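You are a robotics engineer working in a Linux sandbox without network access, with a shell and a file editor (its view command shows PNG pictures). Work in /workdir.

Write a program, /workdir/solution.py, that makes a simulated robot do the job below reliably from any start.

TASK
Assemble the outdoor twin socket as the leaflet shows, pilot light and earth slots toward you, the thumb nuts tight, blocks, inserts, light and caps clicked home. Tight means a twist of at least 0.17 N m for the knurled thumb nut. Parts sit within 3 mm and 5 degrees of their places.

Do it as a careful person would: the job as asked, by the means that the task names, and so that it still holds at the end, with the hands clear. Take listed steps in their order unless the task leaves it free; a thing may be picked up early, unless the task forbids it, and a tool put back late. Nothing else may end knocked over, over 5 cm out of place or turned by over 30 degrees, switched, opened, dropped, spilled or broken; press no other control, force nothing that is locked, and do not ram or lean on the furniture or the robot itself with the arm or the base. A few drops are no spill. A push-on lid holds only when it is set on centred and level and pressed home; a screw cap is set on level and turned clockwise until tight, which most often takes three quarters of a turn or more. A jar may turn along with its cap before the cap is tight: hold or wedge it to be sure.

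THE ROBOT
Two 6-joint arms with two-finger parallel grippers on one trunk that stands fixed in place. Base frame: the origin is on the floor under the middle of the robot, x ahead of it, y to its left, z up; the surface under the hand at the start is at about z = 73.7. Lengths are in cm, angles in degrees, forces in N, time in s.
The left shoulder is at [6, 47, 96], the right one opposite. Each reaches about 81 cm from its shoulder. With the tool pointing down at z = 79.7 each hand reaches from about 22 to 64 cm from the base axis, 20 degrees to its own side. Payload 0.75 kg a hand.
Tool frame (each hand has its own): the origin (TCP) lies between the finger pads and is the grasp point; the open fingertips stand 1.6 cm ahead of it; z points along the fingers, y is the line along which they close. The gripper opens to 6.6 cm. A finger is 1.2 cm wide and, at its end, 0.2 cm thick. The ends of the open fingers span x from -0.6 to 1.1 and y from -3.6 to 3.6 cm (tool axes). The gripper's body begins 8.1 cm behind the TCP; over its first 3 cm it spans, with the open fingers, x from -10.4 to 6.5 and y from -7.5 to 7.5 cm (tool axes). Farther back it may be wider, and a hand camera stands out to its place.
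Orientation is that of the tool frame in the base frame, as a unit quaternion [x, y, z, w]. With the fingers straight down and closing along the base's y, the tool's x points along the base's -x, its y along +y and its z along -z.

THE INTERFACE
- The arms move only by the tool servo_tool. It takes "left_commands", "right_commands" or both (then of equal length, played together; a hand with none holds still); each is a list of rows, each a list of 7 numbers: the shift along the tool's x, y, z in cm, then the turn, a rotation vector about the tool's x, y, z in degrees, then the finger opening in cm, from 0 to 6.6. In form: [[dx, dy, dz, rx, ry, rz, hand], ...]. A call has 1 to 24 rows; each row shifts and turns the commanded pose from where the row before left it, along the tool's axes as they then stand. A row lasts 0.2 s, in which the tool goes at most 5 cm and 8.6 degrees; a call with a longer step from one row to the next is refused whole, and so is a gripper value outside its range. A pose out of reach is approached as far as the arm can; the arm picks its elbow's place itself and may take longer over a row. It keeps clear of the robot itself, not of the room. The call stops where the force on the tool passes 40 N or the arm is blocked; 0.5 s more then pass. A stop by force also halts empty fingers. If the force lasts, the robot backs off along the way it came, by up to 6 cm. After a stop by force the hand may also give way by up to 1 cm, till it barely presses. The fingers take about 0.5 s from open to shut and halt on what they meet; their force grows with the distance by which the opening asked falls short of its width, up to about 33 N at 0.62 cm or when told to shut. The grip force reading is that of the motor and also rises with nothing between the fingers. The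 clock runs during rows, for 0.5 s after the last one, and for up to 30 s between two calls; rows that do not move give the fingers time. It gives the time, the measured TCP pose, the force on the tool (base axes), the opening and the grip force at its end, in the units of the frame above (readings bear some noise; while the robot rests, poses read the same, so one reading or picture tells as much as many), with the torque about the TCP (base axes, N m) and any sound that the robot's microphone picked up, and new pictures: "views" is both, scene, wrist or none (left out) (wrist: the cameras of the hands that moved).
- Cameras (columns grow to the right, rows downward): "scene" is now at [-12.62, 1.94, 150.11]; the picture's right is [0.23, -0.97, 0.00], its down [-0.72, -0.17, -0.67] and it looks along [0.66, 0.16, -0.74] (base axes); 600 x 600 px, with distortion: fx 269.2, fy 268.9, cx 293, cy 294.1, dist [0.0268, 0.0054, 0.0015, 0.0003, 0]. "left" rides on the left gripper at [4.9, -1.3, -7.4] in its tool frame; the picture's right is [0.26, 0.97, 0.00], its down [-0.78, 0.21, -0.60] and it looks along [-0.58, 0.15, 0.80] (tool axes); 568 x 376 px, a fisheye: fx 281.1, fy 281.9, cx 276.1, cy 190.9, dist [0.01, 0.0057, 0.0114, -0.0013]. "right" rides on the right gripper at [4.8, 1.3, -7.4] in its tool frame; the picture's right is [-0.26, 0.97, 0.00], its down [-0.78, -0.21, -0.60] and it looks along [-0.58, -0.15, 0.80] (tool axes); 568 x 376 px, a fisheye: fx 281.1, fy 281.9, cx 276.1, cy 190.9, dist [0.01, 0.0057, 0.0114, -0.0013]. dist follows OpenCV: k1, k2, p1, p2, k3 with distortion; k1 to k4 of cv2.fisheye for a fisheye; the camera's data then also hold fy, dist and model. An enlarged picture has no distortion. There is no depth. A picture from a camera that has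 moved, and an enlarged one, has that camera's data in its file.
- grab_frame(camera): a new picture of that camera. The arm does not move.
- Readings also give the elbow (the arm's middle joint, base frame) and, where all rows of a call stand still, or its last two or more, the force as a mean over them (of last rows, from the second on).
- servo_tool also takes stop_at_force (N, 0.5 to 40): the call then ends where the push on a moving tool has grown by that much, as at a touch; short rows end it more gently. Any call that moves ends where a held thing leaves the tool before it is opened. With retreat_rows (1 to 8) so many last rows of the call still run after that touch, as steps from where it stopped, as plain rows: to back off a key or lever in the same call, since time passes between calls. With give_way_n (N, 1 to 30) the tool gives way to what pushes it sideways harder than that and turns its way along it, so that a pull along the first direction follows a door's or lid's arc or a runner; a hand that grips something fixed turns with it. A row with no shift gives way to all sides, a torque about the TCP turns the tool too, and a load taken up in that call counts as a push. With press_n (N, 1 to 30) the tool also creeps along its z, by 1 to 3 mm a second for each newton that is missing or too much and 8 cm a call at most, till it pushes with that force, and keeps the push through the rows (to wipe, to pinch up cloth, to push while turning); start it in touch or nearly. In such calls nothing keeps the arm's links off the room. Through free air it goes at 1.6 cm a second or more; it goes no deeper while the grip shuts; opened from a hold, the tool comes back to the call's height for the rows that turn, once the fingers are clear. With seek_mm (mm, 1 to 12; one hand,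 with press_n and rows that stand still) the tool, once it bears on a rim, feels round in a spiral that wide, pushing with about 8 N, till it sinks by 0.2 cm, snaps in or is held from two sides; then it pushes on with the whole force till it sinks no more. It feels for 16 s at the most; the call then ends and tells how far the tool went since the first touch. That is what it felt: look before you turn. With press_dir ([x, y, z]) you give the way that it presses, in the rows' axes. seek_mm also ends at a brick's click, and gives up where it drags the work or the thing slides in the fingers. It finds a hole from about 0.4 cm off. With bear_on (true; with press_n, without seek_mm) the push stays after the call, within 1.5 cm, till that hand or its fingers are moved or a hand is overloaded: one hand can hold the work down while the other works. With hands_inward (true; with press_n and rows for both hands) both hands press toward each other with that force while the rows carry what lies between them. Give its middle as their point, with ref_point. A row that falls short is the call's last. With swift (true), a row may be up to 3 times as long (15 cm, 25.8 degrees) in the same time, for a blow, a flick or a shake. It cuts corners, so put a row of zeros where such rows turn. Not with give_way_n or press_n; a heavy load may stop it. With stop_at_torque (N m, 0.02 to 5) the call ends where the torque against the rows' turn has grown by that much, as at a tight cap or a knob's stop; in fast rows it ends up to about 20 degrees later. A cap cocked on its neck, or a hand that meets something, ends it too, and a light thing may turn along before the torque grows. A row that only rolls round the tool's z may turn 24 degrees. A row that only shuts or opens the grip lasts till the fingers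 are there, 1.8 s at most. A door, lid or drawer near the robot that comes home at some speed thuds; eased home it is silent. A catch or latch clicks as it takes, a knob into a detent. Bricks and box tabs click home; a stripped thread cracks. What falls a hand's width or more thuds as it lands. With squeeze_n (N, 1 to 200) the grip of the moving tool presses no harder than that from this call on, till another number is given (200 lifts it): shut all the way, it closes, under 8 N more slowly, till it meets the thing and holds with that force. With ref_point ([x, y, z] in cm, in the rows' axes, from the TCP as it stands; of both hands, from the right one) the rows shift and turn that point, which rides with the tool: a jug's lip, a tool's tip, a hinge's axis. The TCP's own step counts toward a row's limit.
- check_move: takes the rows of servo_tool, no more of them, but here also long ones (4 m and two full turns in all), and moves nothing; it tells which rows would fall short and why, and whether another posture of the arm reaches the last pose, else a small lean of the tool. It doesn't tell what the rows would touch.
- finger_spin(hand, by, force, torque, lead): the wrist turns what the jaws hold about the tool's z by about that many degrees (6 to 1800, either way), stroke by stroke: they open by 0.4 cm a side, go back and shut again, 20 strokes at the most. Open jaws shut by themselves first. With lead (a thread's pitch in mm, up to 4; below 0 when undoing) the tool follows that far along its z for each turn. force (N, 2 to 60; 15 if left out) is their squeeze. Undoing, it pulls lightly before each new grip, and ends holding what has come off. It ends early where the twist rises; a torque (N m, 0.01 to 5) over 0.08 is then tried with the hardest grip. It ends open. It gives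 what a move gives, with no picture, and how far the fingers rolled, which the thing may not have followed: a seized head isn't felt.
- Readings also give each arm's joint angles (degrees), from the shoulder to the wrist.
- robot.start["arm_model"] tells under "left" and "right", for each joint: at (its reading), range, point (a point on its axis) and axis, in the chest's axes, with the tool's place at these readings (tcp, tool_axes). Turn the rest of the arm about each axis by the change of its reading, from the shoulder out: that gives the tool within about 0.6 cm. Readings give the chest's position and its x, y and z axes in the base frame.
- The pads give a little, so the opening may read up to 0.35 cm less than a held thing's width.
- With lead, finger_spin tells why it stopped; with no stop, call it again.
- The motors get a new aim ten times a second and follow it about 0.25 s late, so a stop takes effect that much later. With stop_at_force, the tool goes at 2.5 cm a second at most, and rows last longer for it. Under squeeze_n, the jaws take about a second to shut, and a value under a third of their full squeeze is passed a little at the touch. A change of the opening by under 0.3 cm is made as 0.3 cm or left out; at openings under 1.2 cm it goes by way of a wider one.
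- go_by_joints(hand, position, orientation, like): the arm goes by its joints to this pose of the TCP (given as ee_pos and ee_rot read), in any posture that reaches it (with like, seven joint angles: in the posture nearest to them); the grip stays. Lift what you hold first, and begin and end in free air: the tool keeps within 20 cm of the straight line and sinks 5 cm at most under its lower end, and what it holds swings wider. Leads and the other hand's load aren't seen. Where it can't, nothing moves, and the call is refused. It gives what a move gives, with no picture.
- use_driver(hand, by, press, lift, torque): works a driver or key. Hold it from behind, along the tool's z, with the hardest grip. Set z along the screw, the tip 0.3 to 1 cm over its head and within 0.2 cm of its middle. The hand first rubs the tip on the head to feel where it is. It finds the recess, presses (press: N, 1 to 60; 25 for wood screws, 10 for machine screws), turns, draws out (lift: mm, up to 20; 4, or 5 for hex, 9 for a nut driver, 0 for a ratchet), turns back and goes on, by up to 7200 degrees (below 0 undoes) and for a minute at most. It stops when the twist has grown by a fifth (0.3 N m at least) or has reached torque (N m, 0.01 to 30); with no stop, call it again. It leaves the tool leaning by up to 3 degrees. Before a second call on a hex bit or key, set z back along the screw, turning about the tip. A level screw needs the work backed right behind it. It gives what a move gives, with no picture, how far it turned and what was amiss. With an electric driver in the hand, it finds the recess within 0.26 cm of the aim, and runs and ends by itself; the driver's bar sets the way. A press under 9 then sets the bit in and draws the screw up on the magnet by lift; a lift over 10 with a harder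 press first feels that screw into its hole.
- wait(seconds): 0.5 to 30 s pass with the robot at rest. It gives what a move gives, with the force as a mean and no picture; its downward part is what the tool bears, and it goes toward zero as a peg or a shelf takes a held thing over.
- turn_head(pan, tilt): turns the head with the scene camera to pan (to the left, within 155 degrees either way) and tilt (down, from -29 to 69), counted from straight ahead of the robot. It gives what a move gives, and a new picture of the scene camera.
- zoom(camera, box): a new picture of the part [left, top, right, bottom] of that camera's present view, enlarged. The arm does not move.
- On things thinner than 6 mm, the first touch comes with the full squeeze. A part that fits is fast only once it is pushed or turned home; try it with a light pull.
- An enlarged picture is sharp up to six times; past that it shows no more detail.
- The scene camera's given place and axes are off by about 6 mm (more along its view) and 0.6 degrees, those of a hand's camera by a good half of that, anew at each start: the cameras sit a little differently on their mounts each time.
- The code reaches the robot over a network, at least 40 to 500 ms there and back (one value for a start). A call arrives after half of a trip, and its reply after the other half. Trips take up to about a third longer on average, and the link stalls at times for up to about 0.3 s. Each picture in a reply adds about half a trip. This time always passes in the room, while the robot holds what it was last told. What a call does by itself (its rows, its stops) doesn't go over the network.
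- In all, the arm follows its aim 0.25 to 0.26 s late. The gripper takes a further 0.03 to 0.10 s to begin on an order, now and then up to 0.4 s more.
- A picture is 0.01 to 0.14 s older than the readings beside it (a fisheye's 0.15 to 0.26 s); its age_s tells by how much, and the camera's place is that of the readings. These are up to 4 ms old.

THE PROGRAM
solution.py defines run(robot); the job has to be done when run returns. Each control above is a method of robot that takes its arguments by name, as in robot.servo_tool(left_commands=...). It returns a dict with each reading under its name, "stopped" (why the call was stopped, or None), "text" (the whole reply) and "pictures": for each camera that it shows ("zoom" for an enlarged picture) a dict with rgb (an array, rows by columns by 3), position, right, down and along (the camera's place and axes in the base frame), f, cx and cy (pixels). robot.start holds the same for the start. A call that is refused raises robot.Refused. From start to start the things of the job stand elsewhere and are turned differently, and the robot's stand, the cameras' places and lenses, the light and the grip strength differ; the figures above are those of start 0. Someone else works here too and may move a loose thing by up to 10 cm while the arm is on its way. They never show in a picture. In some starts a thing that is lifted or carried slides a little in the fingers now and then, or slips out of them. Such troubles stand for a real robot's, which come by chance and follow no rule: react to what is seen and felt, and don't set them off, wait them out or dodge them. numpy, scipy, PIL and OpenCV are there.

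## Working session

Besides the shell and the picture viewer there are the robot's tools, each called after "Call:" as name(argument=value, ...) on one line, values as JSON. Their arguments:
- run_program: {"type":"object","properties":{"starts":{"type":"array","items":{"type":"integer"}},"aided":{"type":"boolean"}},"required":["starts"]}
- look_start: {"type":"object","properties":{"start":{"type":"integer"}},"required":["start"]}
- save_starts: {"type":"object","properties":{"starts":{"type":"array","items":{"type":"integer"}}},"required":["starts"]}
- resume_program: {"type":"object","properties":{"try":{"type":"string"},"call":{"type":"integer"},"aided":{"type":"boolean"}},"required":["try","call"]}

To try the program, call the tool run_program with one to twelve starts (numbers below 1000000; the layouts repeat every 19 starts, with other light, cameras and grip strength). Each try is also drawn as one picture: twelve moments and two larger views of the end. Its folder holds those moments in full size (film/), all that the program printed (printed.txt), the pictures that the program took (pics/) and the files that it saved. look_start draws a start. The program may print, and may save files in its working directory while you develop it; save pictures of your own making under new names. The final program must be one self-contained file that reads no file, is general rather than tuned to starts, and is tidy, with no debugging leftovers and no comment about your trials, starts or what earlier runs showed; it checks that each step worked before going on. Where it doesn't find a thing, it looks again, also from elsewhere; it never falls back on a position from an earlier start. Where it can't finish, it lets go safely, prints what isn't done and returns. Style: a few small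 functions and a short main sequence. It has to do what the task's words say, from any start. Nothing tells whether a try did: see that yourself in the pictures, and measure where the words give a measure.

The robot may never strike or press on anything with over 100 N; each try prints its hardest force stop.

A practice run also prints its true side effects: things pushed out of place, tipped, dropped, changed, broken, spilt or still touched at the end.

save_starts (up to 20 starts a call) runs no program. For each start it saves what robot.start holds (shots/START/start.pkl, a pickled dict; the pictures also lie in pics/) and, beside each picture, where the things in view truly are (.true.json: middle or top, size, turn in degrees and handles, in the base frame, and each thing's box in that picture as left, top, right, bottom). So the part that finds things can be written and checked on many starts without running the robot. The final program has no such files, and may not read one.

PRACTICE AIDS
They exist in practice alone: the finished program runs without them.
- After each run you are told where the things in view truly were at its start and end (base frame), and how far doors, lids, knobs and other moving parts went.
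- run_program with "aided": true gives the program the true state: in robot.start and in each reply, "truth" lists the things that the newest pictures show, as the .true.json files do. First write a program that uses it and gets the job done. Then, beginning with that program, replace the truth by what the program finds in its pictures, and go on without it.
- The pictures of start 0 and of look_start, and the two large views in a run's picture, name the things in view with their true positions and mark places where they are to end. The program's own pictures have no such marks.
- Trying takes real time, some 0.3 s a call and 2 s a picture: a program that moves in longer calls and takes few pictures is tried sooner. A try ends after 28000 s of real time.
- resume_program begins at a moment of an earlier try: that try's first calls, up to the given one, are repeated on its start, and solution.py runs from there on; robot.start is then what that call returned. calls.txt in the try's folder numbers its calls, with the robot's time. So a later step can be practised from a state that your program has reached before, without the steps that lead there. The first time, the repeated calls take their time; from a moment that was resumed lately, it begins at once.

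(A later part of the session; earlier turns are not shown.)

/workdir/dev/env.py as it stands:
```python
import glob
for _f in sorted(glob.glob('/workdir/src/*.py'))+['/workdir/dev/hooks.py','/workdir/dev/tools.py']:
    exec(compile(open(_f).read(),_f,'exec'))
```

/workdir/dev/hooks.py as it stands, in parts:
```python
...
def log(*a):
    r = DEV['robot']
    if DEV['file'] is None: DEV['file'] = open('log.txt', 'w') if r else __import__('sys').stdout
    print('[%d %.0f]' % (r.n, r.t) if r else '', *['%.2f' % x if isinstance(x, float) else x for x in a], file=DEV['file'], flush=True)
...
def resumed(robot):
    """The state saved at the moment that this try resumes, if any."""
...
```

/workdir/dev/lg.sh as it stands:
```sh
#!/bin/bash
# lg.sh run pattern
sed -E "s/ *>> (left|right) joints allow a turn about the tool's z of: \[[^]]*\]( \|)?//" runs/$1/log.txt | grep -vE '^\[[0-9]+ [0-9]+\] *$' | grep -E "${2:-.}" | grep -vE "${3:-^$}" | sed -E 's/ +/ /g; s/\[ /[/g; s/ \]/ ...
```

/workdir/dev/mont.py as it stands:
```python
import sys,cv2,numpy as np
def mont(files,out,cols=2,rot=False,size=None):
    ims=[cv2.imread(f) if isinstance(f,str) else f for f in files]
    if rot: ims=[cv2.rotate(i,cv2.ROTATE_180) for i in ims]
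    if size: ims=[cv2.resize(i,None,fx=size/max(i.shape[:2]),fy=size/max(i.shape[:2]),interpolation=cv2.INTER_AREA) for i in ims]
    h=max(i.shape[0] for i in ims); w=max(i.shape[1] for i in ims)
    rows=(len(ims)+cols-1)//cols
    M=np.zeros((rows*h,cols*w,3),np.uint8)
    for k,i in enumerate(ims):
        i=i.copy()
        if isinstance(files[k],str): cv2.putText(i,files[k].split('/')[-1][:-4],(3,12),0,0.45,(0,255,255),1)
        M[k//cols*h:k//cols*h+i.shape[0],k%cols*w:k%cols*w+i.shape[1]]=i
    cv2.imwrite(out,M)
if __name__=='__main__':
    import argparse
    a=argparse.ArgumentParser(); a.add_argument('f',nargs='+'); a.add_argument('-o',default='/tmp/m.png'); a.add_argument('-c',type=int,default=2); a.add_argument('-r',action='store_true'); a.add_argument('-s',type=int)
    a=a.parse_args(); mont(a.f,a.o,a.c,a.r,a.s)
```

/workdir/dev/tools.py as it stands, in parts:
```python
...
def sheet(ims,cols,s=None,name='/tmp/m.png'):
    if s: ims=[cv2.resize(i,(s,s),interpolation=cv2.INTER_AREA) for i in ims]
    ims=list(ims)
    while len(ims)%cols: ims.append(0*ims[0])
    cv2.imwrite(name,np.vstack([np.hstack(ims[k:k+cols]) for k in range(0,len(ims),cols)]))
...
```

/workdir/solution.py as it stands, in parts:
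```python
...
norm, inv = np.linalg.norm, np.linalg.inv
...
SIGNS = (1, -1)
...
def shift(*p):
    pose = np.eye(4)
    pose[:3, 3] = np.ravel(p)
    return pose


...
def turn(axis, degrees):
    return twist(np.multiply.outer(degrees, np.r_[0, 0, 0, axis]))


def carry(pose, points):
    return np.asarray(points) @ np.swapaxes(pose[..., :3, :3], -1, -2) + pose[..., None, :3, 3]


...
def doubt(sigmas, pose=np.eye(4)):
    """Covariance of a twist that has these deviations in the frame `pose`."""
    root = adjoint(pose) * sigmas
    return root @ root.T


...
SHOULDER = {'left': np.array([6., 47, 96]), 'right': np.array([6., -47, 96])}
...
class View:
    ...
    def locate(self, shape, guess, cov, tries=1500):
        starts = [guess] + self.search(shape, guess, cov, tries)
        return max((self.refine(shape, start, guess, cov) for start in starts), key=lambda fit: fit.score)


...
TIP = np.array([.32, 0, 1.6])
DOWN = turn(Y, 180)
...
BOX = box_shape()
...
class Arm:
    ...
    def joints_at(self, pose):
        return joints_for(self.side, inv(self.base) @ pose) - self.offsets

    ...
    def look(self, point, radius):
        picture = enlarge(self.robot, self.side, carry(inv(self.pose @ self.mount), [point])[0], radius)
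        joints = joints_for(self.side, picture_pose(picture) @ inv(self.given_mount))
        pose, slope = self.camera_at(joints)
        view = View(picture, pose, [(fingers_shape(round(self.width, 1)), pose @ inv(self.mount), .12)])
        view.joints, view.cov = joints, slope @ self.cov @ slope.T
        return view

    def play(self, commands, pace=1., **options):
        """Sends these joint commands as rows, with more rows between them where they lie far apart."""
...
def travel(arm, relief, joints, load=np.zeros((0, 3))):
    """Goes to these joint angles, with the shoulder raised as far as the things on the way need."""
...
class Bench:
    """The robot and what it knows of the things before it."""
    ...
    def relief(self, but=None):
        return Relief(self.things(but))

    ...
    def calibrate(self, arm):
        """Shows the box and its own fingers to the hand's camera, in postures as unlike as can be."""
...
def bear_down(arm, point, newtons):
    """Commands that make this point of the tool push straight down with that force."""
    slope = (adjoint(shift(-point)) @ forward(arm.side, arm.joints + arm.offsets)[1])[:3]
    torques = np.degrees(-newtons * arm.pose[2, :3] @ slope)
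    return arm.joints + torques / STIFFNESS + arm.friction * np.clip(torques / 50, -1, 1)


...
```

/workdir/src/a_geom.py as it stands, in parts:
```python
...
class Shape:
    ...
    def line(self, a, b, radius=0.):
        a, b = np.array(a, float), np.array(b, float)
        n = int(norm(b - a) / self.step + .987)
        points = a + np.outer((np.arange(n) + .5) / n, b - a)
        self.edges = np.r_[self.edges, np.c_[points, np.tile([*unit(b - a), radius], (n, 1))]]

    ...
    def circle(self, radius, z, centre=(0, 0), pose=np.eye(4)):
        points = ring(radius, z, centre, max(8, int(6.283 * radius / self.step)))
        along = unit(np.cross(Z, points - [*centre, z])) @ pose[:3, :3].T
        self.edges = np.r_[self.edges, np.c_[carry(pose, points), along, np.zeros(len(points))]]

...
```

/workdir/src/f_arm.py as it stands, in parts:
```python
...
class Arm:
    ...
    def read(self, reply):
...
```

```bash
cd /workdir && grep -l "ax0" runs/*/printed.txt; sed -E 's/ +/ /g; s/\[ /[/g' $(grep -l "ax0" runs/*/printed.txt | head -1) | cut -c1-170 | head -64; cat dev/e4.py | head -40
```

```text
runs/005_start1/printed.txt
go 4.0 p [43.71 12.2 92.15] err [-0.29 0.2 0.15] dq [0.05 -0.47 0.46 0.2 0.41 0.35] f [-4.4 4.3 -0.5] [0.03, 0.02, 0.04]
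wait 5.5 p [43.72 12.17 92.15] err [-0.28 0.17 0.15] dq [0.05 -0.47 0.46 0.2 0.31 0.35] f [-3.8 4.3 0.1] [0.04, 0.03, 0.06]
wait 7.1 p [43.72 12.17 92.15] err [-0.28 0.17 0.15] dq [0.05 -0.47 0.46 0.2 0.31 0.35] f [-3.2 3.6 0.5] [0.02, -0.01, 0.01]
wait 8.7 p [43.73 12.17 92.15] err [-0.27 0.17 0.15] dq [0.05 -0.47 0.46 0.2 0.31 0.35] f [-3.7 3.9 -1. ] [0.02, 0.0, 0.04]
wait 10.3 p [43.73 12.17 92.15] err [-0.27 0.17 0.15] dq [0.05 -0.47 0.46 0.2 0.31 0.35] f [-3.9 4.1 -0.6] [0.0, 0.05, 0.01]
zero 11.1 p [43.73 12.17 92.15] err [-0.27 0.17 0.15] dq [0.05 -0.47 0.46 0.2 0.31 0.35] f [-3.5 4.5 -0.5] [0.04, 0.0, 0.09]
zero 12.0 p [43.73 12.17 92.15] err [-0.27 0.17 0.15] dq [0.05 -0.47 0.46 0.2 0.31 0.35] f [-4.6 3.6 -1. ] [0.05, 0.06, 0.04]
zero 12.8 p [43.73 12.17 92.15] err [-0.27 0.17 0.15] dq [0.05 -0.47 0.46 0.2 0.31 0.35] f [-4.2 4. -1.4] [0.01, 0.04, 0.05]
ax0 1 13.6 p [43.85 12.05 92.12] err [-0.25 0.05 0.12] dq [0.13 -0.34 0.35 0.2 0.28 0.33] f [-4.7 4. 0. ] [-0.02, -0.02, 0.01]
ax0 1 14.4 p [43.94 11.97 92.15] err [-0.26 -0.03 0.15] dq [0.2 -0.21 0.15 0.2 0.36 0.4 ] f [-3.9 3.3 -0.6] [-0.01, -0.05, 0.07]
ax0 1 15.2 p [44. 11.9 92.1] err [-0.3 -0.1 0.1] dq [0.28 -0.28 0.15 0.2 0.33 0.48] f [-4.3 4. -0.7] [-0.03, -0.06, 0.04]
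ax0 1 15.9 p [44.07 11.85 92.12] err [-0.33 -0.15 0.12] dq [0.35 -0.15 0.05 0.2 0.4 0.45] f [-4.9 3.8 -0.2] [0.0, -0.09, 0.06]
ax0 1 16.8 p [44.18 11.8 92.1 ] err [-0.32 -0.2 0.1 ] dq [0.33 -0.12 -0.04 0.2 0.37 0.43] f [-4.1 5.1 -1. ] [-0.01, -0.04, 0.04]
ax0 1 17.5 p [44.19 11.8 92.1 ] err [-0.41 -0.2 0.1 ] dq [0.4 -0.2 0.26 0.2 0.23 0.5 ] f [-5. 3.4 -1. ] [0.0, -0.06, 0.06]
ax0 -1 18.3 p [44.19 11.8 92.1 ] err [-0.31 -0.2 0.1 ] dq [0.33 -0.02 -0.04 0.2 0.37 0.43] f [-3.8 2.6 -0.7] [0.04, -0.01, 0.04]
ax0 -1 19.1 p [44.19 11.8 92.1 ] err [-0.21 -0.2 0.1 ] dq [0.25 0.15 -0.35 0.2 0.5 0.35] f [-4.3 1.9 0. ] [0.01, 0.01, 0.04]
ax0 -1 19.9 p [44.2 11.78 92.1 ] err [-0.1 -0.22 0.1 ] dq [0.18 0.32 -0.65 0.2 0.63 0.28] f [-1.5 1.4 -0.9] [0.06, 0.04, 0.01]
ax0 -1 20.9 p [44.24 11.75 92.07] err [0.04 -0.25 0.07] dq [0.1 0.49 -0.95 0.2 0.56 0.2 ] f [3.2 -1.9 0.9] [0.03, 0.04, 0.02]
ax0 -1 21.7 p [44.18 11.81 91.95] err [0.08 -0.19 -0.05] dq [0.03 0.66 -0.95 0.2 0.58 0.13] f [2. -1.7 0.4] [0.08, 0.01, 0.0]
ax0 -1 22.5 p [44.07 11.9 91.71] err [0.07 -0.1 -0.29] dq [-0.05 0.83 -0.84 0.2 0.51 0.05] f [3. -3.5 1.2] [0.07, 0.02, -0.01]
ax1 1 23.3 p [44.06 11.91 91.62] err [0.06 -0.19 -0.38] dq [0.03 0.99 -0.91 0.2 0.53 0.13] f [3.5 -2.2 0.5] [-0.01, 0.01, 0.01]
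ax1 1 24.1 p [43.99 11.99 91.45] err [-0.01 -0.21 -0.55] dq [0.12 1.14 -0.88 0.2 0.54 0.22] f [3.3 -4.4 -0.6] [0.05, 0.0, -0.01]
ax1 1 24.9 p [43.91 12.05 91.25] err [-0.09 -0.25 -0.75] dq [0.2 1.29 -0.75 0.2 0.45 0.3 ] f [5. -4.9 -0.1] [0.08, 0.03, 0.04]
ax1 1 25.7 p [43.84 12.12 91.23] err [-0.16 -0.28 -0.77] dq [0.28 1.25 -0.81 0.2 0.47 0.38] f [4.1 -6.1 -0.6] [0.06, 0.04, 0.05]
ax1 1 26.5 p [43.86 12.14 91.23] err [-0.14 -0.36 -0.77] dq [0.36 1.4 -1.08 0.2 0.58 0.46] f [5.1 -5.3 -0.9] [0.07, 0.0, 0.05]
ax1 1 27.2 p [43.91 12.27 91.23] err [-0.09 -0.33 -0.77] dq [0.25 1.45 -1.04 0.2 0.59 0.35] f [4.1 -5.7 0.3] [0.02, 0.01, 0.02]
ax1 -1 28.0 p [43.89 12.32 91.17] err [-0.11 -0.18 -0.83] dq [0.16 1.2 -0.58 0.2 0.28 0.26] f [4.6 -4.6 0.3] [0.06, 0.03, 0.03]
ax1 -1 28.9 p [43.85 12.36 91.18] err [-0.15 -0.04 -0.82] dq [0.08 1.05 -0.21 0.2 0.27 0.18] f [0.9 -0.9 0. ] [0.05, 0.01, -0.01]
ax1 -1 29.7 p [43.89 12.32 91.17] err [-0.11 0.02 -0.83] dq [-0. 0.89 0.05 0.2 0.05 0.1 ] f [1.4 -1.5 -0.4] [0.02, 0.01, 0.03]
ax1 -1 30.5 p [43.88 12.35 91.23] err [-0.12 0.15 -0.77] dq [-0.08 0.74 0.22 0.2 0.14 0.02] f [-1.8 1.2 -1.7] [-0.04, -0.01, -0.02]
ax1 -1 31.4 p [43.88 12.35 91.23] err [-0.12 0.25 -0.77] dq [-0.17 0.59 0.49 0.2 0.13 -0.07] f [-1.8 1.3 -2.2] [-0.03, -0.07, -0.05]
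ax1 -1 32.2 p [43.91 12.28 91.32] err [-0.09 0.28 -0.68] dq [-0.25 0.43 0.56 0.2 0.01 -0.15] f [-2. 2.1 -0.7] [-0.05, -0.03, -0.07]
ax2 1 33.0 p [43.94 12.27 91.48] err [-0.06 0.27 -0.62] dq [-0.25 0.47 0.38 0.2 0.15 -0.15] f [-1. 1.6 -1.3] [0.0, -0.05, -0.05]
ax2 1 33.8 p [43.95 12.26 91.58] err [-0.05 0.26 -0.62] dq [-0.25 0.51 0.31 0.2 0.18 -0.15] f [-2.3 3.6 -1.3] [-0.03, -0.03, -0.03]
ax2 1 34.6 p [43.93 12.28 91.59] err [-0.07 0.28 -0.71] dq [-0.25 0.55 0.43 0.2 0.12 -0.15] f [-0.6 1.9 -1.9] [-0.03, -0.01, -0.06]
ax2 1 35.4 p [43.92 12.28 91.59] err [-0.08 0.28 -0.81] dq [-0.25 0.59 0.56 0.2 -0.05 -0.15] f [-0.8 1.3 -2.2] [-0.06, -0.04, -0.05]
ax2 1 36.1 p [43.93 12.26 91.7 ] err [-0.07 0.26 -0.8 ] dq [-0.25 0.63 0.39 0.2 -0.01 -0.15] f [-0.9 2. -0.8] [-0.03, -0.06, -0.01]
ax2 1 37.1 p [43.97 12.25 91.81] err [-0.03 0.25 -0.79] dq [-0.25 0.66 0.32 0.2 0.02 -0.15] f [-1.2 1.7 -1.1] [-0.01, -0.01, 0.01]
ax2 -1 37.9 p [43.97 12.24 91.81] err [-0.03 0.24 -0.69] dq [-0.25 0.63 0.19 0.2 0.19 -0.15] f [-0.4 -0.4 -0.1] [0.01, 0.05, -0.04]
ax2 -1 38.7 p [44.01 12.21 91.81] err [0.01 0.21 -0.59] dq [-0.25 0.59 0.06 0.2 0.25 -0.15] f [-0.9 -0.7 -0.7] [0.06, 0.06, -0.05]
ax2 -1 39.5 p [44.03 12.19 91.83] err [0.03 0.19 -0.47] dq [-0.25 0.55 -0.07 0.2 0.32 -0.15] f [0.3 0.7 -1.2] [0.02, 0.02, -0.04]
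ax2 -1 40.3 p [44.06 12.17 91.83] err [0.06 0.17 -0.37] dq [-0.25 0.51 -0.19 0.2 0.38 -0.15] f [0. 1. -1.1] [0.03, 0.05, -0.02]
ax2 -1 41.1 p [44.1 12.1 91.82] err [0.1 0.1 -0.28] dq [-0.25 0.47 -0.32 0.2 0.35 -0.15] f [1.2 -1.3 -0.5] [0.07, 0.05, -0.05]
ax2 -1 41.8 p [44.14 12.07 91.82] err [0.14 0.07 -0.18] dq [-0.25 0.43 -0.44 0.2 0.31 -0.15] f [1. -0.1 0.1] [0.03, 0.03, -0.01]
[3, 0, 0] 42.6 p [46.84 12.14 92.09] err [-0.16 0.14 0.09] dq [-0.09 -0.42 0.62 0.2 -0. 0.21] f [-4.6 3.7 -1.1] [-0.02, 0.02, 0.02]
hold 44.2 p [46.9 12.14 92.11] err [-0.1 0.14 0.11] dq [-0.09 -0.32 0.32 0.2 0.2 0.21] f [-5.3 4. -0.3] [-0.01, -0.05, 0.05]
wait 46.8 p [46.9 12.13 92.11] err [-0.1 0.13 0.11] dq [-0.09 -0.32 0.32 0.2 0.2 0.21] f [-5.4 3.8 -2.5] [0.01, -0.05, 0.05]
[-3, 0, 0] 47.6 p [44.27 12.05 91.36] err [0.27 0.05 -0.64] dq [-0.35 1.33 -1.04 0.2 0.51 -0.45] f [4.1 -4.4 1.1] [0.05, -0.01, -0.04]
hold 49.2 p [44.19 12.08 91.24] err [0.19 0.08 -0.76] dq [-0.25 1.23 -0.74 0.2 0.41 -0.45] f [5.2 -4.3 -0.3] [0.06, 0.05, -0.07]
wait 51.8 p [44.19 12.08 91.24] err [0.19 0.08 -0.76] dq [-0.25 1.23 -0.74 0.2 0.41 -0.45] f [5.2 -4.5 -0.1] [0.01, 0.04, -0.04]
[0, 3, 0] 52.6 p [44.21 14.82 91.34] err [0.21 -0.18 -0.66] dq [-0.1 1.46 -1.1 0.2 0.44 0.2 ] f [4.4 -4. -1.3] [-0.02, 0.05, 0.04]
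hold 54.2 p [44.18 14.93 91.27] err [0.18 -0.07 -0.73] dq [-0.1 1.26 -0.8 0.2 0.34 0.2 ] f [5.2 -4.3 -0.9] [0.06, -0.01, 0.0]
wait 56.8 p [44.17 14.93 91.27] err [0.17 -0.07 -0.73] dq [-0.1 1.26 -0.8 0.2 0.34 0.2 ] f [4.7 -3.1 0.4] [0.04, 0.01, 0.03]
[0, -3, 0] 57.6 p [43.97 12.26 92.15] err [-0.03 0.26 0.15] dq [-0.25 -0.37 0.36 0.2 0.11 -0.45] f [-4.8 4.6 -0.2] [0.04, -0.04, -0.01]
hold 59.1 p [43.99 12.21 92.19] err [-0.01 0.21 0.19] dq [-0.25 -0.27 0.16 0.2 0.21 -0.45] f [-4.8 3.9 -0.7] [-0.05, -0.06, -0.07]
wait 61.7 p [43.99 12.21 92.19] err [-0.01 0.21 0.19] dq [-0.25 -0.27 0.16 0.2 0.21 -0.45] f [-4.2 4.2 -1. ] [-0.02, -0.05, -0.05]
[0, 0, 3] 62.5 p [43.93 12.32 94.05] err [-0.07 0.32 -0.95] dq [-0.25 0.65 0.74 0.2 -0.09 -0.45] f [-1.1 1.4 -2.3] [-0.04, -0.02, -0.01]
hold 64.1 p [43.92 12.33 94.1 ] err [-0.08 0.33 -0.9 ] dq [-0.25 0.65 0.64 0.2 0.01 -0.45] f [-1.2 0.8 -1.7] [-0.04, -0.02, -0.05]
wait 66.7 p [43.92 12.33 94.1 ] err [-0.08 0.33 -0.9 ] dq [-0.25 0.65 0.64 0.2 0.01 -0.45] f [-0.8 0.6 -2. ] [-0.06, -0.06, -0.05]
[0, 0, -3] 67.5 p [44.26 12. 92.7 ] err [0.26 0. 0.7 ] dq [-0.25 -0.27 -0.84 0.2 0.61 -0.35] f [0.3 0. 1.1] [0.02, 0.03, -0.05]
hold 69.1 p [44.26 12. 92.67] err [0.26 0. 0.67] dq [-0.25 -0.27 -0.74 0.2 0.51 -0.35] f [1.2 -1.5 0.9] [0.02, 0.07, -0.02]
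wait 71.7 p [44.26 12. 92.67] err [0.26 0. 0.67] dq [-0.25 -0.27 -0.74 0.2 0.51 -0.35] f [1.4 -0.7 2.9] [0.04, 0.04, -0.04]
time: 71.7
left_ee_pos: [44.26, 12.0, 92.67]
def run(robot):
    L=Arm(robot,'left'); R=Arm(robot,'right')
    tr=robot.start['truth']; tr=tr['things'] if isinstance(tr,dict) else tr
    pn=[t for t in tr if 'panel' in t['name']][0]; g=[t for t in tr if 'gasket' in t['name']][0]
    d=np.array(pn['centre'])-g['centre']; a=np.degrees(np.arctan2(d[1],d[0]))
    B=np.array([*pn['centre'][:2],pn['foot_top_z'][0]-1.2])+Rz(a)@[-5,-24,0]
    park={'left':[25,66,108],'right':[25,-62,108]}
    R.move(park['right'],DOWN); L.move(park['left'],DOWN)
    r=robot.turn_head(pan=0,tilt=52); c=r['pictures']['scene']
    sv=[r]
    for P,rad in (([45,4,75],58),([46,30,75],24),([46,0,75],24),([46,-28,75],24),(B+[0,0,3],14)):
        sv.append(zoom_on(robot,'scene',c,P,rad))
    pickle.dump(sv,open('survey.pkl','wb'))
    rng=np.random.default_rng(0); out=[]
    for A in (L,R):
        az0=np.degrees(np.arctan2(*(B-SH[A.side])[1::-1]))
        jmove(A,B+Rz(az0)@[-12,0,22],Rz(az0)@Ry(-20)@DOWN)
        ps=[]
        while len(ps)<22:
            az=rng.uniform(-70,70); roll=rng.uniform(-165,165)
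            Rt=Rz(az0+az)@Ry(-rng.uniform(-10,45))@Rz(roll-az)@DOWN
            v=Rt@np.array([-.58,.15 if A is L else -.15,.8])
            if v[2]>-0.6: continue
            p=B+[0,0,3]-v*rng.uniform(10,18)-Rt[:,0]*2
            if p[2]>B[2]+12.5 and okq(A.side,p,Rt): ps.append((roll,p,Rt))
        ps.sort(key=lambda x:x[0])
        for _,p,Rt in ps[::2]+ps[1::2][::-1]:
            r=jmove(A,p,Rt,hold=4)
            z=robot.zoom(camera=A.side,box=[100,0,468,340])
            out.append(dict(side=A.side,r=r,cmd=(A.cp,A.cR),pic=z['pictures']['zoom']))
        jmove(A,B+Rz(az0)@[-12,0,22],Rz(az0)@Ry(-20)@DOWN)
        jmove(A,np.array(park[A.side]),DOWN)
    pickle.dump(dict(B=B,a=a,views=out),open('box.pkl','wb'))
```

```bash
cd /workdir && cat start0/pics/000_left.json | tr -d ' \n' | cut -c1-700; echo
cat > dev/e8.py <<'E'

def run(robot):
    robot, bench = resumed(robot)
    bench = Bench(robot); arm = bench.arms[int(bench.jig[1, 3] < 6)]
    bench.calibrate(arm)
    rng = np.random.default_rng(1); data = []
    bearing = np.degrees(np.arctan2(*(-carry(arm.base, [SHOULDER[arm.side]])[0])[1::-1]))
    for posture, tilt in enumerate((18, 30)):
        tool = shift(-2, 0, 11 + 2 * posture) @ turn(Z, bearing + 30 * posture) @ turn(Y, -tilt) @ turn(Z, 90 * posture + 30) @ DOWN
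        travel(arm, bench.relief(), arm.joints_at(tool))
        home = arm.command.copy(); rec = []
        for k in range(170):
            step = rng.choice(SIGNS, 6) * np.exp(rng.uniform(np.log(.08), np.log(1.6), 6)) * (rng.random(6) < .7)
            if k % 2: step = abs(step) * np.sign(last) * .4
            if k % 7 == 3: step *= 0
            last = step
            goal = np.clip(arm.command + step, home - 2, home + 2)
            n, hold = rng.integers(1, 4), rng.choice([0, 1, 3, 6])
            cmds = [*np.linspace(arm.command, goal, n + 1)[1:], *[goal] * hold]
            arm.play(cmds, .5)
            d = dict(cmds=cmds, t=arm.reply['time'], q=arm.joints.copy(), reply={k: v for k, v in arm.reply.items() if k.startswith(arm.side)})
            if k % 4 == 0:
                view = arm.look(3 * Z, 12); d['qp'], d['tp'] = view.joints, robot.t
                fit = view.locate(BOX, np.eye(4), view.cov + doubt([.08] * 3 + [.2] * 3, view.pose), 200)
                d['seen'], d['match'], d['info'] = inv(view.pose) @ fit.pose, fit.match, fit.info
                d['tip'] = carry(inv(fit.pose) @ view.pose @ inv(arm.mount), [TIP])[0] - carry(view.pose @ inv(arm.mount), [TIP])[0]
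            rec.append(d)
        data.append(rec)
    pickle.dump(dict(side=arm.side, data=data, base=arm.base, mount=arm.mount, offsets=arm.offsets), open('id.pkl', 'wb'))
E
cat src/*.py dev/hooks.py dev/e8.py > solution.py
```

```text
{"position":[27.75,12.26,111.39],"right":[-0.2508,0.9679,0.0162],"down":[0.7848,0.1935,0.5888],"along":[0.5668,0.1604,-0.8081],"f":281.1,"cx":276.1,"cy":190.9,"fy":281.9,"dist":[0.01,0.0057,0.0114,-0.0013],"model":"fisheye","age_s":0.204}
```

Call:
run_program(starts=[1,3,6,12], aided=true)

```text
start 1: the program ran to its end; ended at 601 s after 461 calls; force stops 0; side effects: none; picture: runs/012_start1/film.png
truly, at the start (base frame, cm): orange gasket middle [34.5, 28.6, 76.3], turned -85.0 degrees; blue socket panel middle [49.4, 29.9, 77.0], turned -85.0 degrees; grey cable grommet middle [47.9, -32.5, 75.4], turned 129.0 degrees; grey cable grommet middle [41.6, -7.0, 76.4], turned -140.0 degrees; red terminal block middle [34.3, -11.9, 75.6], turned 35.0 degrees; blue terminal block middle [30.9, -25.5, 75.6], turned -74.0 degrees; green terminal block middle [30.8, -16.9, 75.6], turned -134.0 degrees; knurled thumb nut middle [31.8, 11.7, 75.5], turned -11.0 degrees; knurled thumb nut middle [52.1, -20.6, 75.5], turned 87.0 degrees; knurled thumb nut middle [49.1, -25.6, 75.5], turned -21.0 degrees; knurled thumb nut middle [42.3, -27.9, 75.5], turned 132.0 degrees; cream socket insert middle [57.4, -2.1, 76.5], turned -152.0 degrees; grey weather cap middle [62.6, -28.7, 75.8], turned -13.0 degrees; cream socket insert middle [61.2, -16.8, 76.5], turned -108.0 degrees; grey weather cap middle [33.1, 2.8, 76.1], turned -37.0 degrees; red pilot light middle [42.4, -20.6, 75.6], turned -157.0 degrees
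truly, at the end (base frame, cm): orange gasket middle [34.5, 28.6, 76.3], turned -85.0 degrees; blue socket panel middle [49.4, 29.9, 77.0], turned -85.0 degrees; grey cable grommet middle [47.9, -32.5, 75.4], turned 129.0 degrees; grey cable grommet middle [41.6, -7.0, 76.4], turned -140.0 degrees; red terminal block middle [34.3, -11.9, 75.6], turned 35.0 degrees; blue terminal block middle [30.9, -25.5, 75.6], turned -74.0 degrees; green terminal block middle [30.8, -16.9, 75.6], turned -134.0 degrees; knurled thumb nut middle [31.8, 11.7, 75.5], turned -11.0 degrees; knurled thumb nut middle [52.1, -20.6, 75.5], turned 87.0 degrees; knurled thumb nut middle [49.1, -25.6, 75.5], turned -21.0 degrees; knurled thumb nut middle [42.3, -27.9, 75.5], turned 132.0 degrees; cream socket insert middle [57.4, -2.1, 76.5], turned -152.0 degrees; grey weather cap middle [62.6, -28.7, 75.8], turned -13.0 degrees; cream socket insert middle [61.2, -16.8, 76.5], turned -108.0 degrees; grey weather cap middle [33.1, 2.7, 76.1], turned -37.0 degrees; red pilot light middle [42.4, -20.6, 75.6], turned -144.0 degrees

start 3: the program ran to its end; ended at 690 s after 461 calls; force stops 0; side effects: none; picture: runs/012_start3/film.png
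truly, at the start (base frame, cm): orange gasket middle [41.8, 28.9, 77.3], turned -97.0 degrees; blue socket panel middle [56.7, 27.1, 78.0], turned -97.0 degrees; grey cable grommet middle [36.3, -7.8, 77.4], turned 116.0 degrees; grey cable grommet middle [59.4, 3.8, 77.4], turned -125.0 degrees; red terminal block middle [30.0, -23.5, 76.6], turned 37.0 degrees; blue terminal block middle [29.1, -14.6, 76.6], turned -65.0 degrees; green terminal block middle [33.4, -11.3, 77.0], turned -97.0 degrees; knurled thumb nut middle [51.5, -11.1, 76.5], turned -124.0 degrees; knurled thumb nut middle [35.7, -1.8, 76.5], turned 135.0 degrees; knurled thumb nut middle [45.7, -21.9, 76.5], turned -97.0 degrees; knurled thumb nut middle [40.1, -27.5, 76.5], turned 152.0 degrees; cream socket insert middle [44.2, -34.6, 76.7], turned -23.0 degrees; grey weather cap middle [58.7, -6.2, 77.1], turned -111.0 degrees; cream socket insert middle [56.8, -26.9, 77.5], turned 41.0 degrees; grey weather cap middle [37.5, 6.6, 77.1], turned 22.0 degrees; red pilot light middle [36.9, -19.8, 76.6], turned -116.0 degrees
truly, at the end (base frame, cm): orange gasket middle [41.9, 28.9, 77.3], turned -97.0 degrees; blue socket panel middle [56.8, 27.1, 78.0], turned -97.0 degrees; grey cable grommet middle [36.3, -7.7, 77.4], turned 116.0 degrees; grey cable grommet middle [59.5, 3.8, 77.4], turned -125.0 degrees; red terminal block middle [30.0, -23.5, 76.6], turned 37.0 degrees; blue terminal block middle [29.1, -14.6, 76.6], turned -65.0 degrees; green terminal block middle [33.4, -11.3, 77.0], turned -97.0 degrees; knurled thumb nut middle [51.5, -11.1, 76.5], turned -124.0 degrees; knurled thumb nut middle [35.7, -1.7, 76.5], turned 135.0 degrees; knurled thumb nut middle [45.8, -21.9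, 76.5], turned -97.0 degrees; knurled thumb nut middle [40.1, -27.5, 76.5], turned 152.0 degrees; cream socket insert middle [44.2, -34.6, 76.7], turned -23.0 degrees; grey weather cap middle [58.8, -6.1, 77.1], turned -111.0 degrees; cream socket insert middle [56.8, -26.9, 77.5], turned 41.0 degrees; grey weather cap middle [37.5, 6.6, 77.1], turned 22.0 degrees; red pilot light middle [37.4, -20.1, 76.6], turned -27.0 degrees

start 6: the program ran to its end; ended at 650 s after 461 calls; force stops 0; side effects: none; picture: runs/012_start6/film.png
truly, at the start (base frame, cm): orange gasket middle [34.1, 27.8, 75.6], turned -91.0 degrees; blue socket panel middle [49.1, 27.5, 76.4], turned -91.0 degrees; grey cable grommet middle [37.6, -17.7, 75.7], turned 99.0 degrees; grey cable grommet middle [55.2, 2.0, 75.7], turned -87.0 degrees; red terminal block middle [29.9, -21.4, 75.0], turned 163.0 degrees; blue terminal block middle [26.1, -28.9, 75.0], turned 27.0 degrees; green terminal block middle [27.0, -13.4, 75.0], turned -125.0 degrees; knurled thumb nut middle [55.9, -21.5, 74.8], turned 80.0 degrees; knurled thumb nut middle [27.1, -6.0, 74.8], turned 77.0 degrees; knurled thumb nut middle [41.9, -19.9, 74.8], turned -101.0 degrees; knurled thumb nut middle [40.8, -27.6, 74.8], turned 56.0 degrees; cream socket insert middle [44.7, -36.1, 74.9], turned 8.0 degrees; grey weather cap middle [35.9, -11.5, 75.5], turned 82.0 degrees; cream socket insert middle [49.8, -18.4, 75.9], turned -116.0 degrees; grey weather cap middle [30.2, 0.8, 75.5], turned -150.0 degrees; red pilot light middle [39.1, -23.4, 75.0], turned -19.0 degrees
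truly, at the end (base frame, cm): orange gasket middle [34.1, 27.8, 75.6], turned -91.0 degrees; blue socket panel middle [49.1, 27.5, 76.4], turned -91.0 degrees; grey cable grommet middle [37.6, -17.7, 75.7], turned 99.0 degrees; grey cable grommet middle [55.2, 2.0, 75.7], turned -87.0 degrees; red terminal block middle [29.9, -21.4, 75.0], turned 163.0 degrees; blue terminal block middle [26.1, -28.9, 75.0], turned 27.0 degrees; green terminal block middle [27.0, -13.4, 75.0], turned -125.0 degrees; knurled thumb nut middle [55.9, -21.5, 74.8], turned 80.0 degrees; knurled thumb nut middle [27.1, -6.0, 74.8], turned 77.0 degrees; knurled thumb nut middle [41.9, -19.9, 74.8], turned -101.0 degrees; knurled thumb nut middle [40.8, -27.6, 74.8], turned 56.0 degrees; cream socket insert middle [44.7, -36.1, 74.9], turned 8.0 degrees; grey weather cap middle [35.9, -11.5, 75.5], turned 82.0 degrees; cream socket insert middle [49.8, -18.4, 75.9], turned -116.0 degrees; grey weather cap middle [30.2, 0.8, 75.5], turned -150.0 degrees; red pilot light middle [39.1, -23.4, 75.0], turned -19.0 degrees

start 12: the program ran to its end; ended at 630 s after 461 calls; force stops 0; side effects: none; picture: runs/012_start12/film.png
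truly, at the start (base frame, cm): orange gasket middle [36.4, 27.6, 76.9], turned -88.0 degrees; blue socket panel middle [51.4, 28.1, 77.6], turned -88.0 degrees; grey cable grommet middle [62.8, -5.9, 76.5], turned 111.0 degrees; grey cable grommet middle [52.7, -9.7, 76.9], turned -25.0 degrees; red terminal block middle [34.6, -30.3, 76.2], turned 101.0 degrees; blue terminal block middle [31.4, -13.3, 76.2], turned 101.0 degrees; green terminal block middle [34.6, -13.5, 76.6], turned -88.0 degrees; knurled thumb nut middle [59.3, 8.4, 76.1], turned -74.0 degrees; knurled thumb nut middle [43.6, -11.2, 76.1], turned 171.0 degrees; knurled thumb nut middle [46.3, -22.9, 76.1], turned 156.0 degrees; knurled thumb nut middle [44.4, -30.1, 76.1], turned 22.0 degrees; cream socket insert middle [58.1, 1.0, 77.1], turned 56.0 degrees; grey weather cap middle [57.6, -21.3, 76.7], turned 141.0 degrees; cream socket insert middle [64.2, -31.3, 76.1], turned 176.0 degrees; grey weather cap middle [34.4, 9.8, 76.7], turned -137.0 degrees; red pilot light middle [40.1, -22.4, 76.2], turned -112.0 degrees
truly, at the end (base frame, cm): orange gasket middle [36.4, 27.6, 76.9], turned -88.0 degrees; blue socket panel middle [51.4, 28.1, 77.6], turned -88.0 degrees; grey cable grommet middle [62.8, -5.9, 76.5], turned 111.0 degrees; grey cable grommet middle [52.7, -9.7, 76.9], turned -25.0 degrees; red terminal block middle [34.6, -30.3, 76.2], turned 101.0 degrees; blue terminal block middle [31.4, -13.3, 76.2], turned 101.0 degrees; green terminal block middle [34.6, -13.5, 76.6], turned -88.0 degrees; knurled thumb nut middle [59.3, 8.4, 76.1], turned -74.0 degrees; knurled thumb nut middle [43.6, -11.2, 76.1], turned 171.0 degrees; knurled thumb nut middle [46.3, -22.9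, 76.1], turned 156.0 degrees; knurled thumb nut middle [44.4, -30.1, 76.1], turned 22.0 degrees; cream socket insert middle [58.1, 1.0, 77.1], turned 56.0 degrees; grey weather cap middle [57.6, -21.3, 76.7], turned 141.0 degrees; cream socket insert middle [64.2, -31.3, 76.1], turned 176.0 degrees; grey weather cap middle [34.4, 9.8, 76.7], turned -137.0 degrees; red pilot light middle [40.1, -22.4, 76.2], turned -112.0 degrees
```

```bash
cd /workdir && cat > /tmp/a.py <<'E'
exec(open('/workdir/dev/env.py').read())
import matplotlib
E
python3 /tmp/a.py 2>&1 | tail -1; cat >> dev/tools.py <<'E'
def plot(series,w=420,h=260,title='',lines=False,xl=None,yl=None):
    im=np.full((h,w,3),255,'u1'); xs=np.concatenate([np.ravel(s[0]) for s in series]); ys=np.concatenate([np.ravel(s[1]) for s in series])
    x0,x1=xl or (xs.min(),xs.max()+1e-9); y0,y1=yl or (ys.min(),ys.max()+1e-9); P=lambda x,y:np.c_[38+(np.ravel(x)-x0)/(x1-x0)*(w-46),h-18-(np.ravel(y)-y0)/(y1-y0)*(h-34)].astype(np.int32)
    def ticks(a,b):
        s=10**np.floor(np.log10((b-a)/3)); s*=next(k for k in (1,2,5,10) if (b-a)/s/k<9); return np.arange(np.ceil(a/s),b/s)*s
    for x in ticks(x0,x1): u=P(x,y0)[0]; cv2.line(im,(u[0],16),(u[0],h-18),(220,)*3); cv2.putText(im,'%g'%x,(u[0]-8,h-4),0,.35,0)
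    for y in ticks(y0,y1): u=P(x0,y)[0]; cv2.line(im,(38,u[1]),(w,u[1]),(220,)*3); cv2.putText(im,'%g'%y,(1,u[1]+3),0,.35,0)
    for k,(x,y) in enumerate(series):
        c=[(200,0,0),(0,0,220),(0,150,0),(0,140,255),(160,0,160),(0,0,0)][k%6]
        if lines: cv2.polylines(im,[P(x,y)],False,c,1,cv2.LINE_AA)
        for u in P(x,y): cv2.circle(im,tuple(u),1 if lines else 2,c,-1)
    cv2.putText(im,title,(40,12),0,.42,0); return im
E
cat > /tmp/a.py <<'E'
exec(open('/workdir/dev/env.py').read())
ims=[]
for st in (1,3,12):
    D=pickle.load(open(f'runs/012_start{st}/id.pkl','rb')); rec=D['data'][0]; print(st,D['side'],rec[0]['q'])
    c=np.array([r['cmds'][-1] for r in rec]); q=np.array([r['q'] for r in rec]); hold=np.array([sum((x==r['cmds'][-1]).all() for x in r['cmds'])-1 for r in rec])
    dq=np.diff(q,axis=0); e=(c-q)[1:]; hold=hold[1:]
    for j in range(6): ims.append(plot([(dq[m,j],e[m,j]) for m in (hold==0,hold==1,hold>=2)],title=f'st{st} j{j} lag vs move',h=210))
    tip=np.array([r['tip'] for r in rec if 'tip' in r]); print(' tip mean',tip.mean(0),'sd',tip.std(0))
    dd=np.array([r['qp']-r['q'] for r in rec if 'tip' in r]); print(' qp-q',dd.std(0))
sheet([ims[j+6*k] for j in range(6) for k in range(3)],3)
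E
python3 /tmp/a.py
```

```text
ModuleNotFoundError: No module named 'matplotlib'
1 right [ 55.731  60.738  30.384  -2.191  70.156 -29.8  ]
 tip mean [-0.008 -0.029 -0.019] sd [0.034 0.032 0.044]
 qp-q [0.017 0.07  0.138 0.037 0.081 0.03 ]
3 right [ 52.078  63.131  24.319   0.123  73.706 -27.2  ]
 tip mean [ 0.004 -0.017  0.005] sd [0.017 0.017 0.02 ]
 qp-q [0.015 0.114 0.273 0.043 0.174 0.03 ]
12 right [ 54.506  57.308  36.471  -2.899  68.262 -26.8  ]
 tip mean [ 0.031 -0.026 -0.002] sd [0.026 0.017 0.016]
 qp-q [0.015 0.053 0.094 0.03  0.061 0.032]
```

View /tmp/m.png

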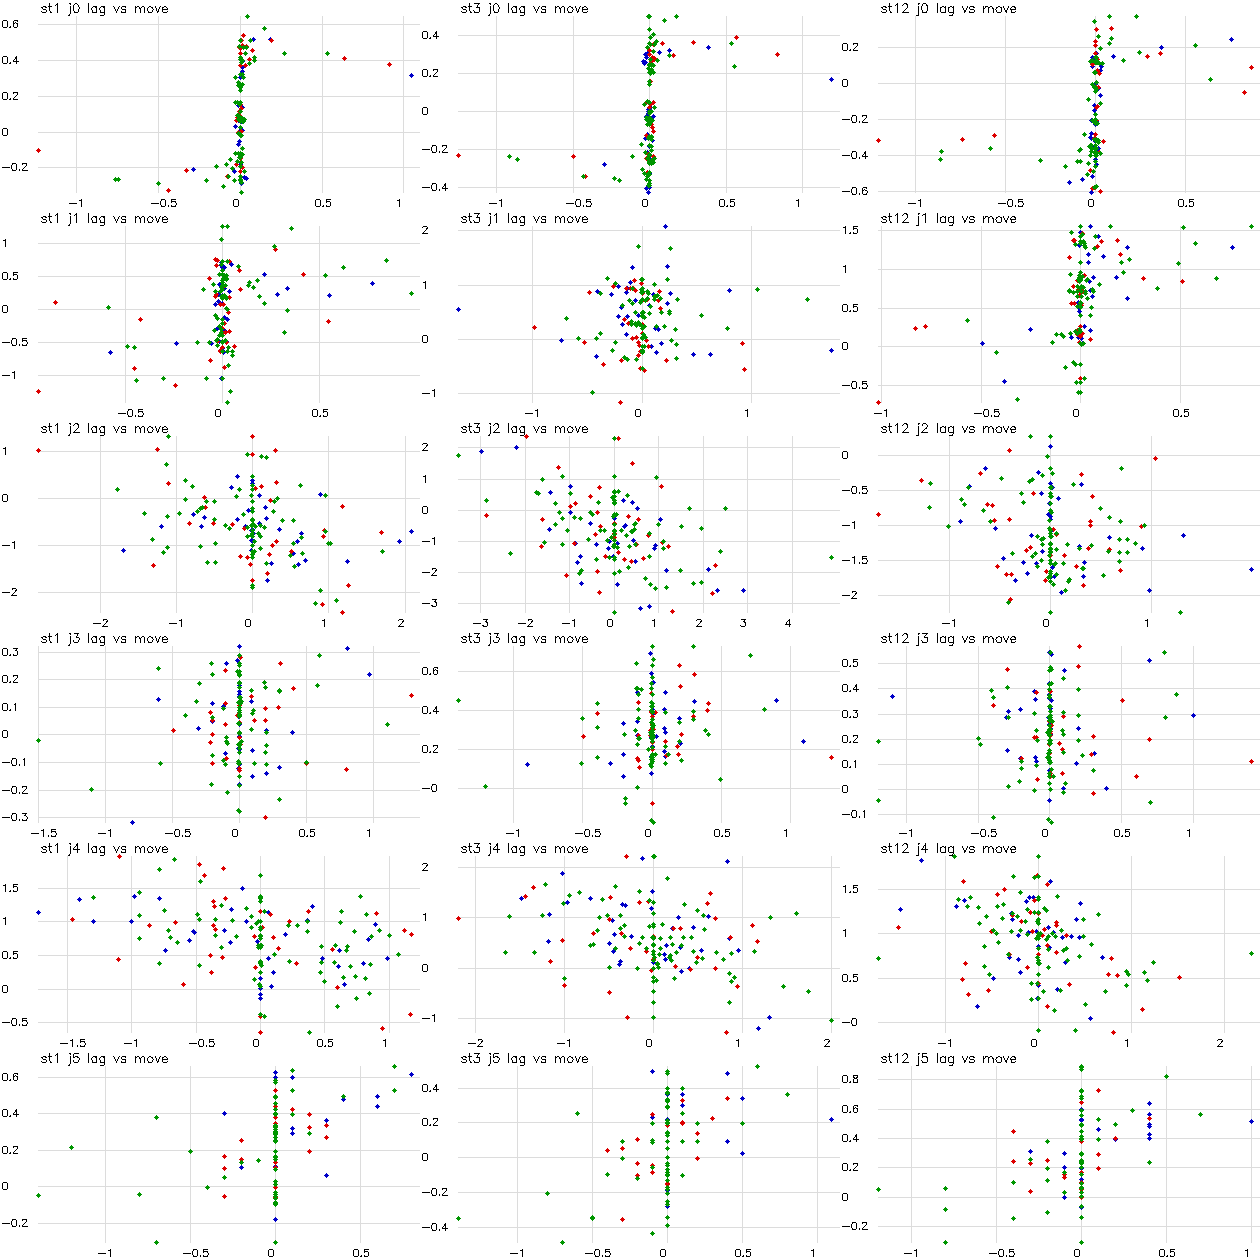

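```bash
cd /workdir && cat > /tmp/a.py <<'E'
exec(open('/workdir/dev/env.py').read())
ims=[]
for st in (1,3,6,12):
    D=pickle.load(open(f'runs/012_start{st}/id.pkl','rb')); print(st,[r[0]['q'] for r in D['data']])
D=pickle.load(open(f'runs/012_start6/id.pkl','rb')); rec=D['data'][1][:110]
c=np.array([r['cmds'][-1] for r in rec]); q=np.array([r['q'] for r in rec]); k=np.arange(len(c))
for j in range(6): ims.append(plot([(k,c[:,j]),(k,q[:,j])],w=1300,h=200,lines=True,title=f'j{j} cmd blue, q red'))
sheet(ims,1)
E
python3 /tmp/a.py
```

```text
1 [array([ 55.731,  60.738,  30.384,  -2.191,  70.156, -29.8  ]), array([  48.821,   50.715,   50.322,   19.902,   54.416, -163.6  ])]
3 [array([ 52.078,  63.131,  24.319,   0.123,  73.706, -27.2  ]), array([  46.362,   49.853,   48.998,   21.193,   54.816, -159.7  ])]
6 [array([ 57.02 ,  49.089,  55.076,  -2.795,  56.683, -29.1  ]), array([  50.17 ,   42.535,   65.603,   21.495,   46.021, -166.3  ])]
12 [array([ 54.506,  57.308,  36.471,  -2.899,  68.262, -26.8  ]), array([  47.89 ,   47.926,   53.598,   19.897,   53.387, -161.5  ])]
```

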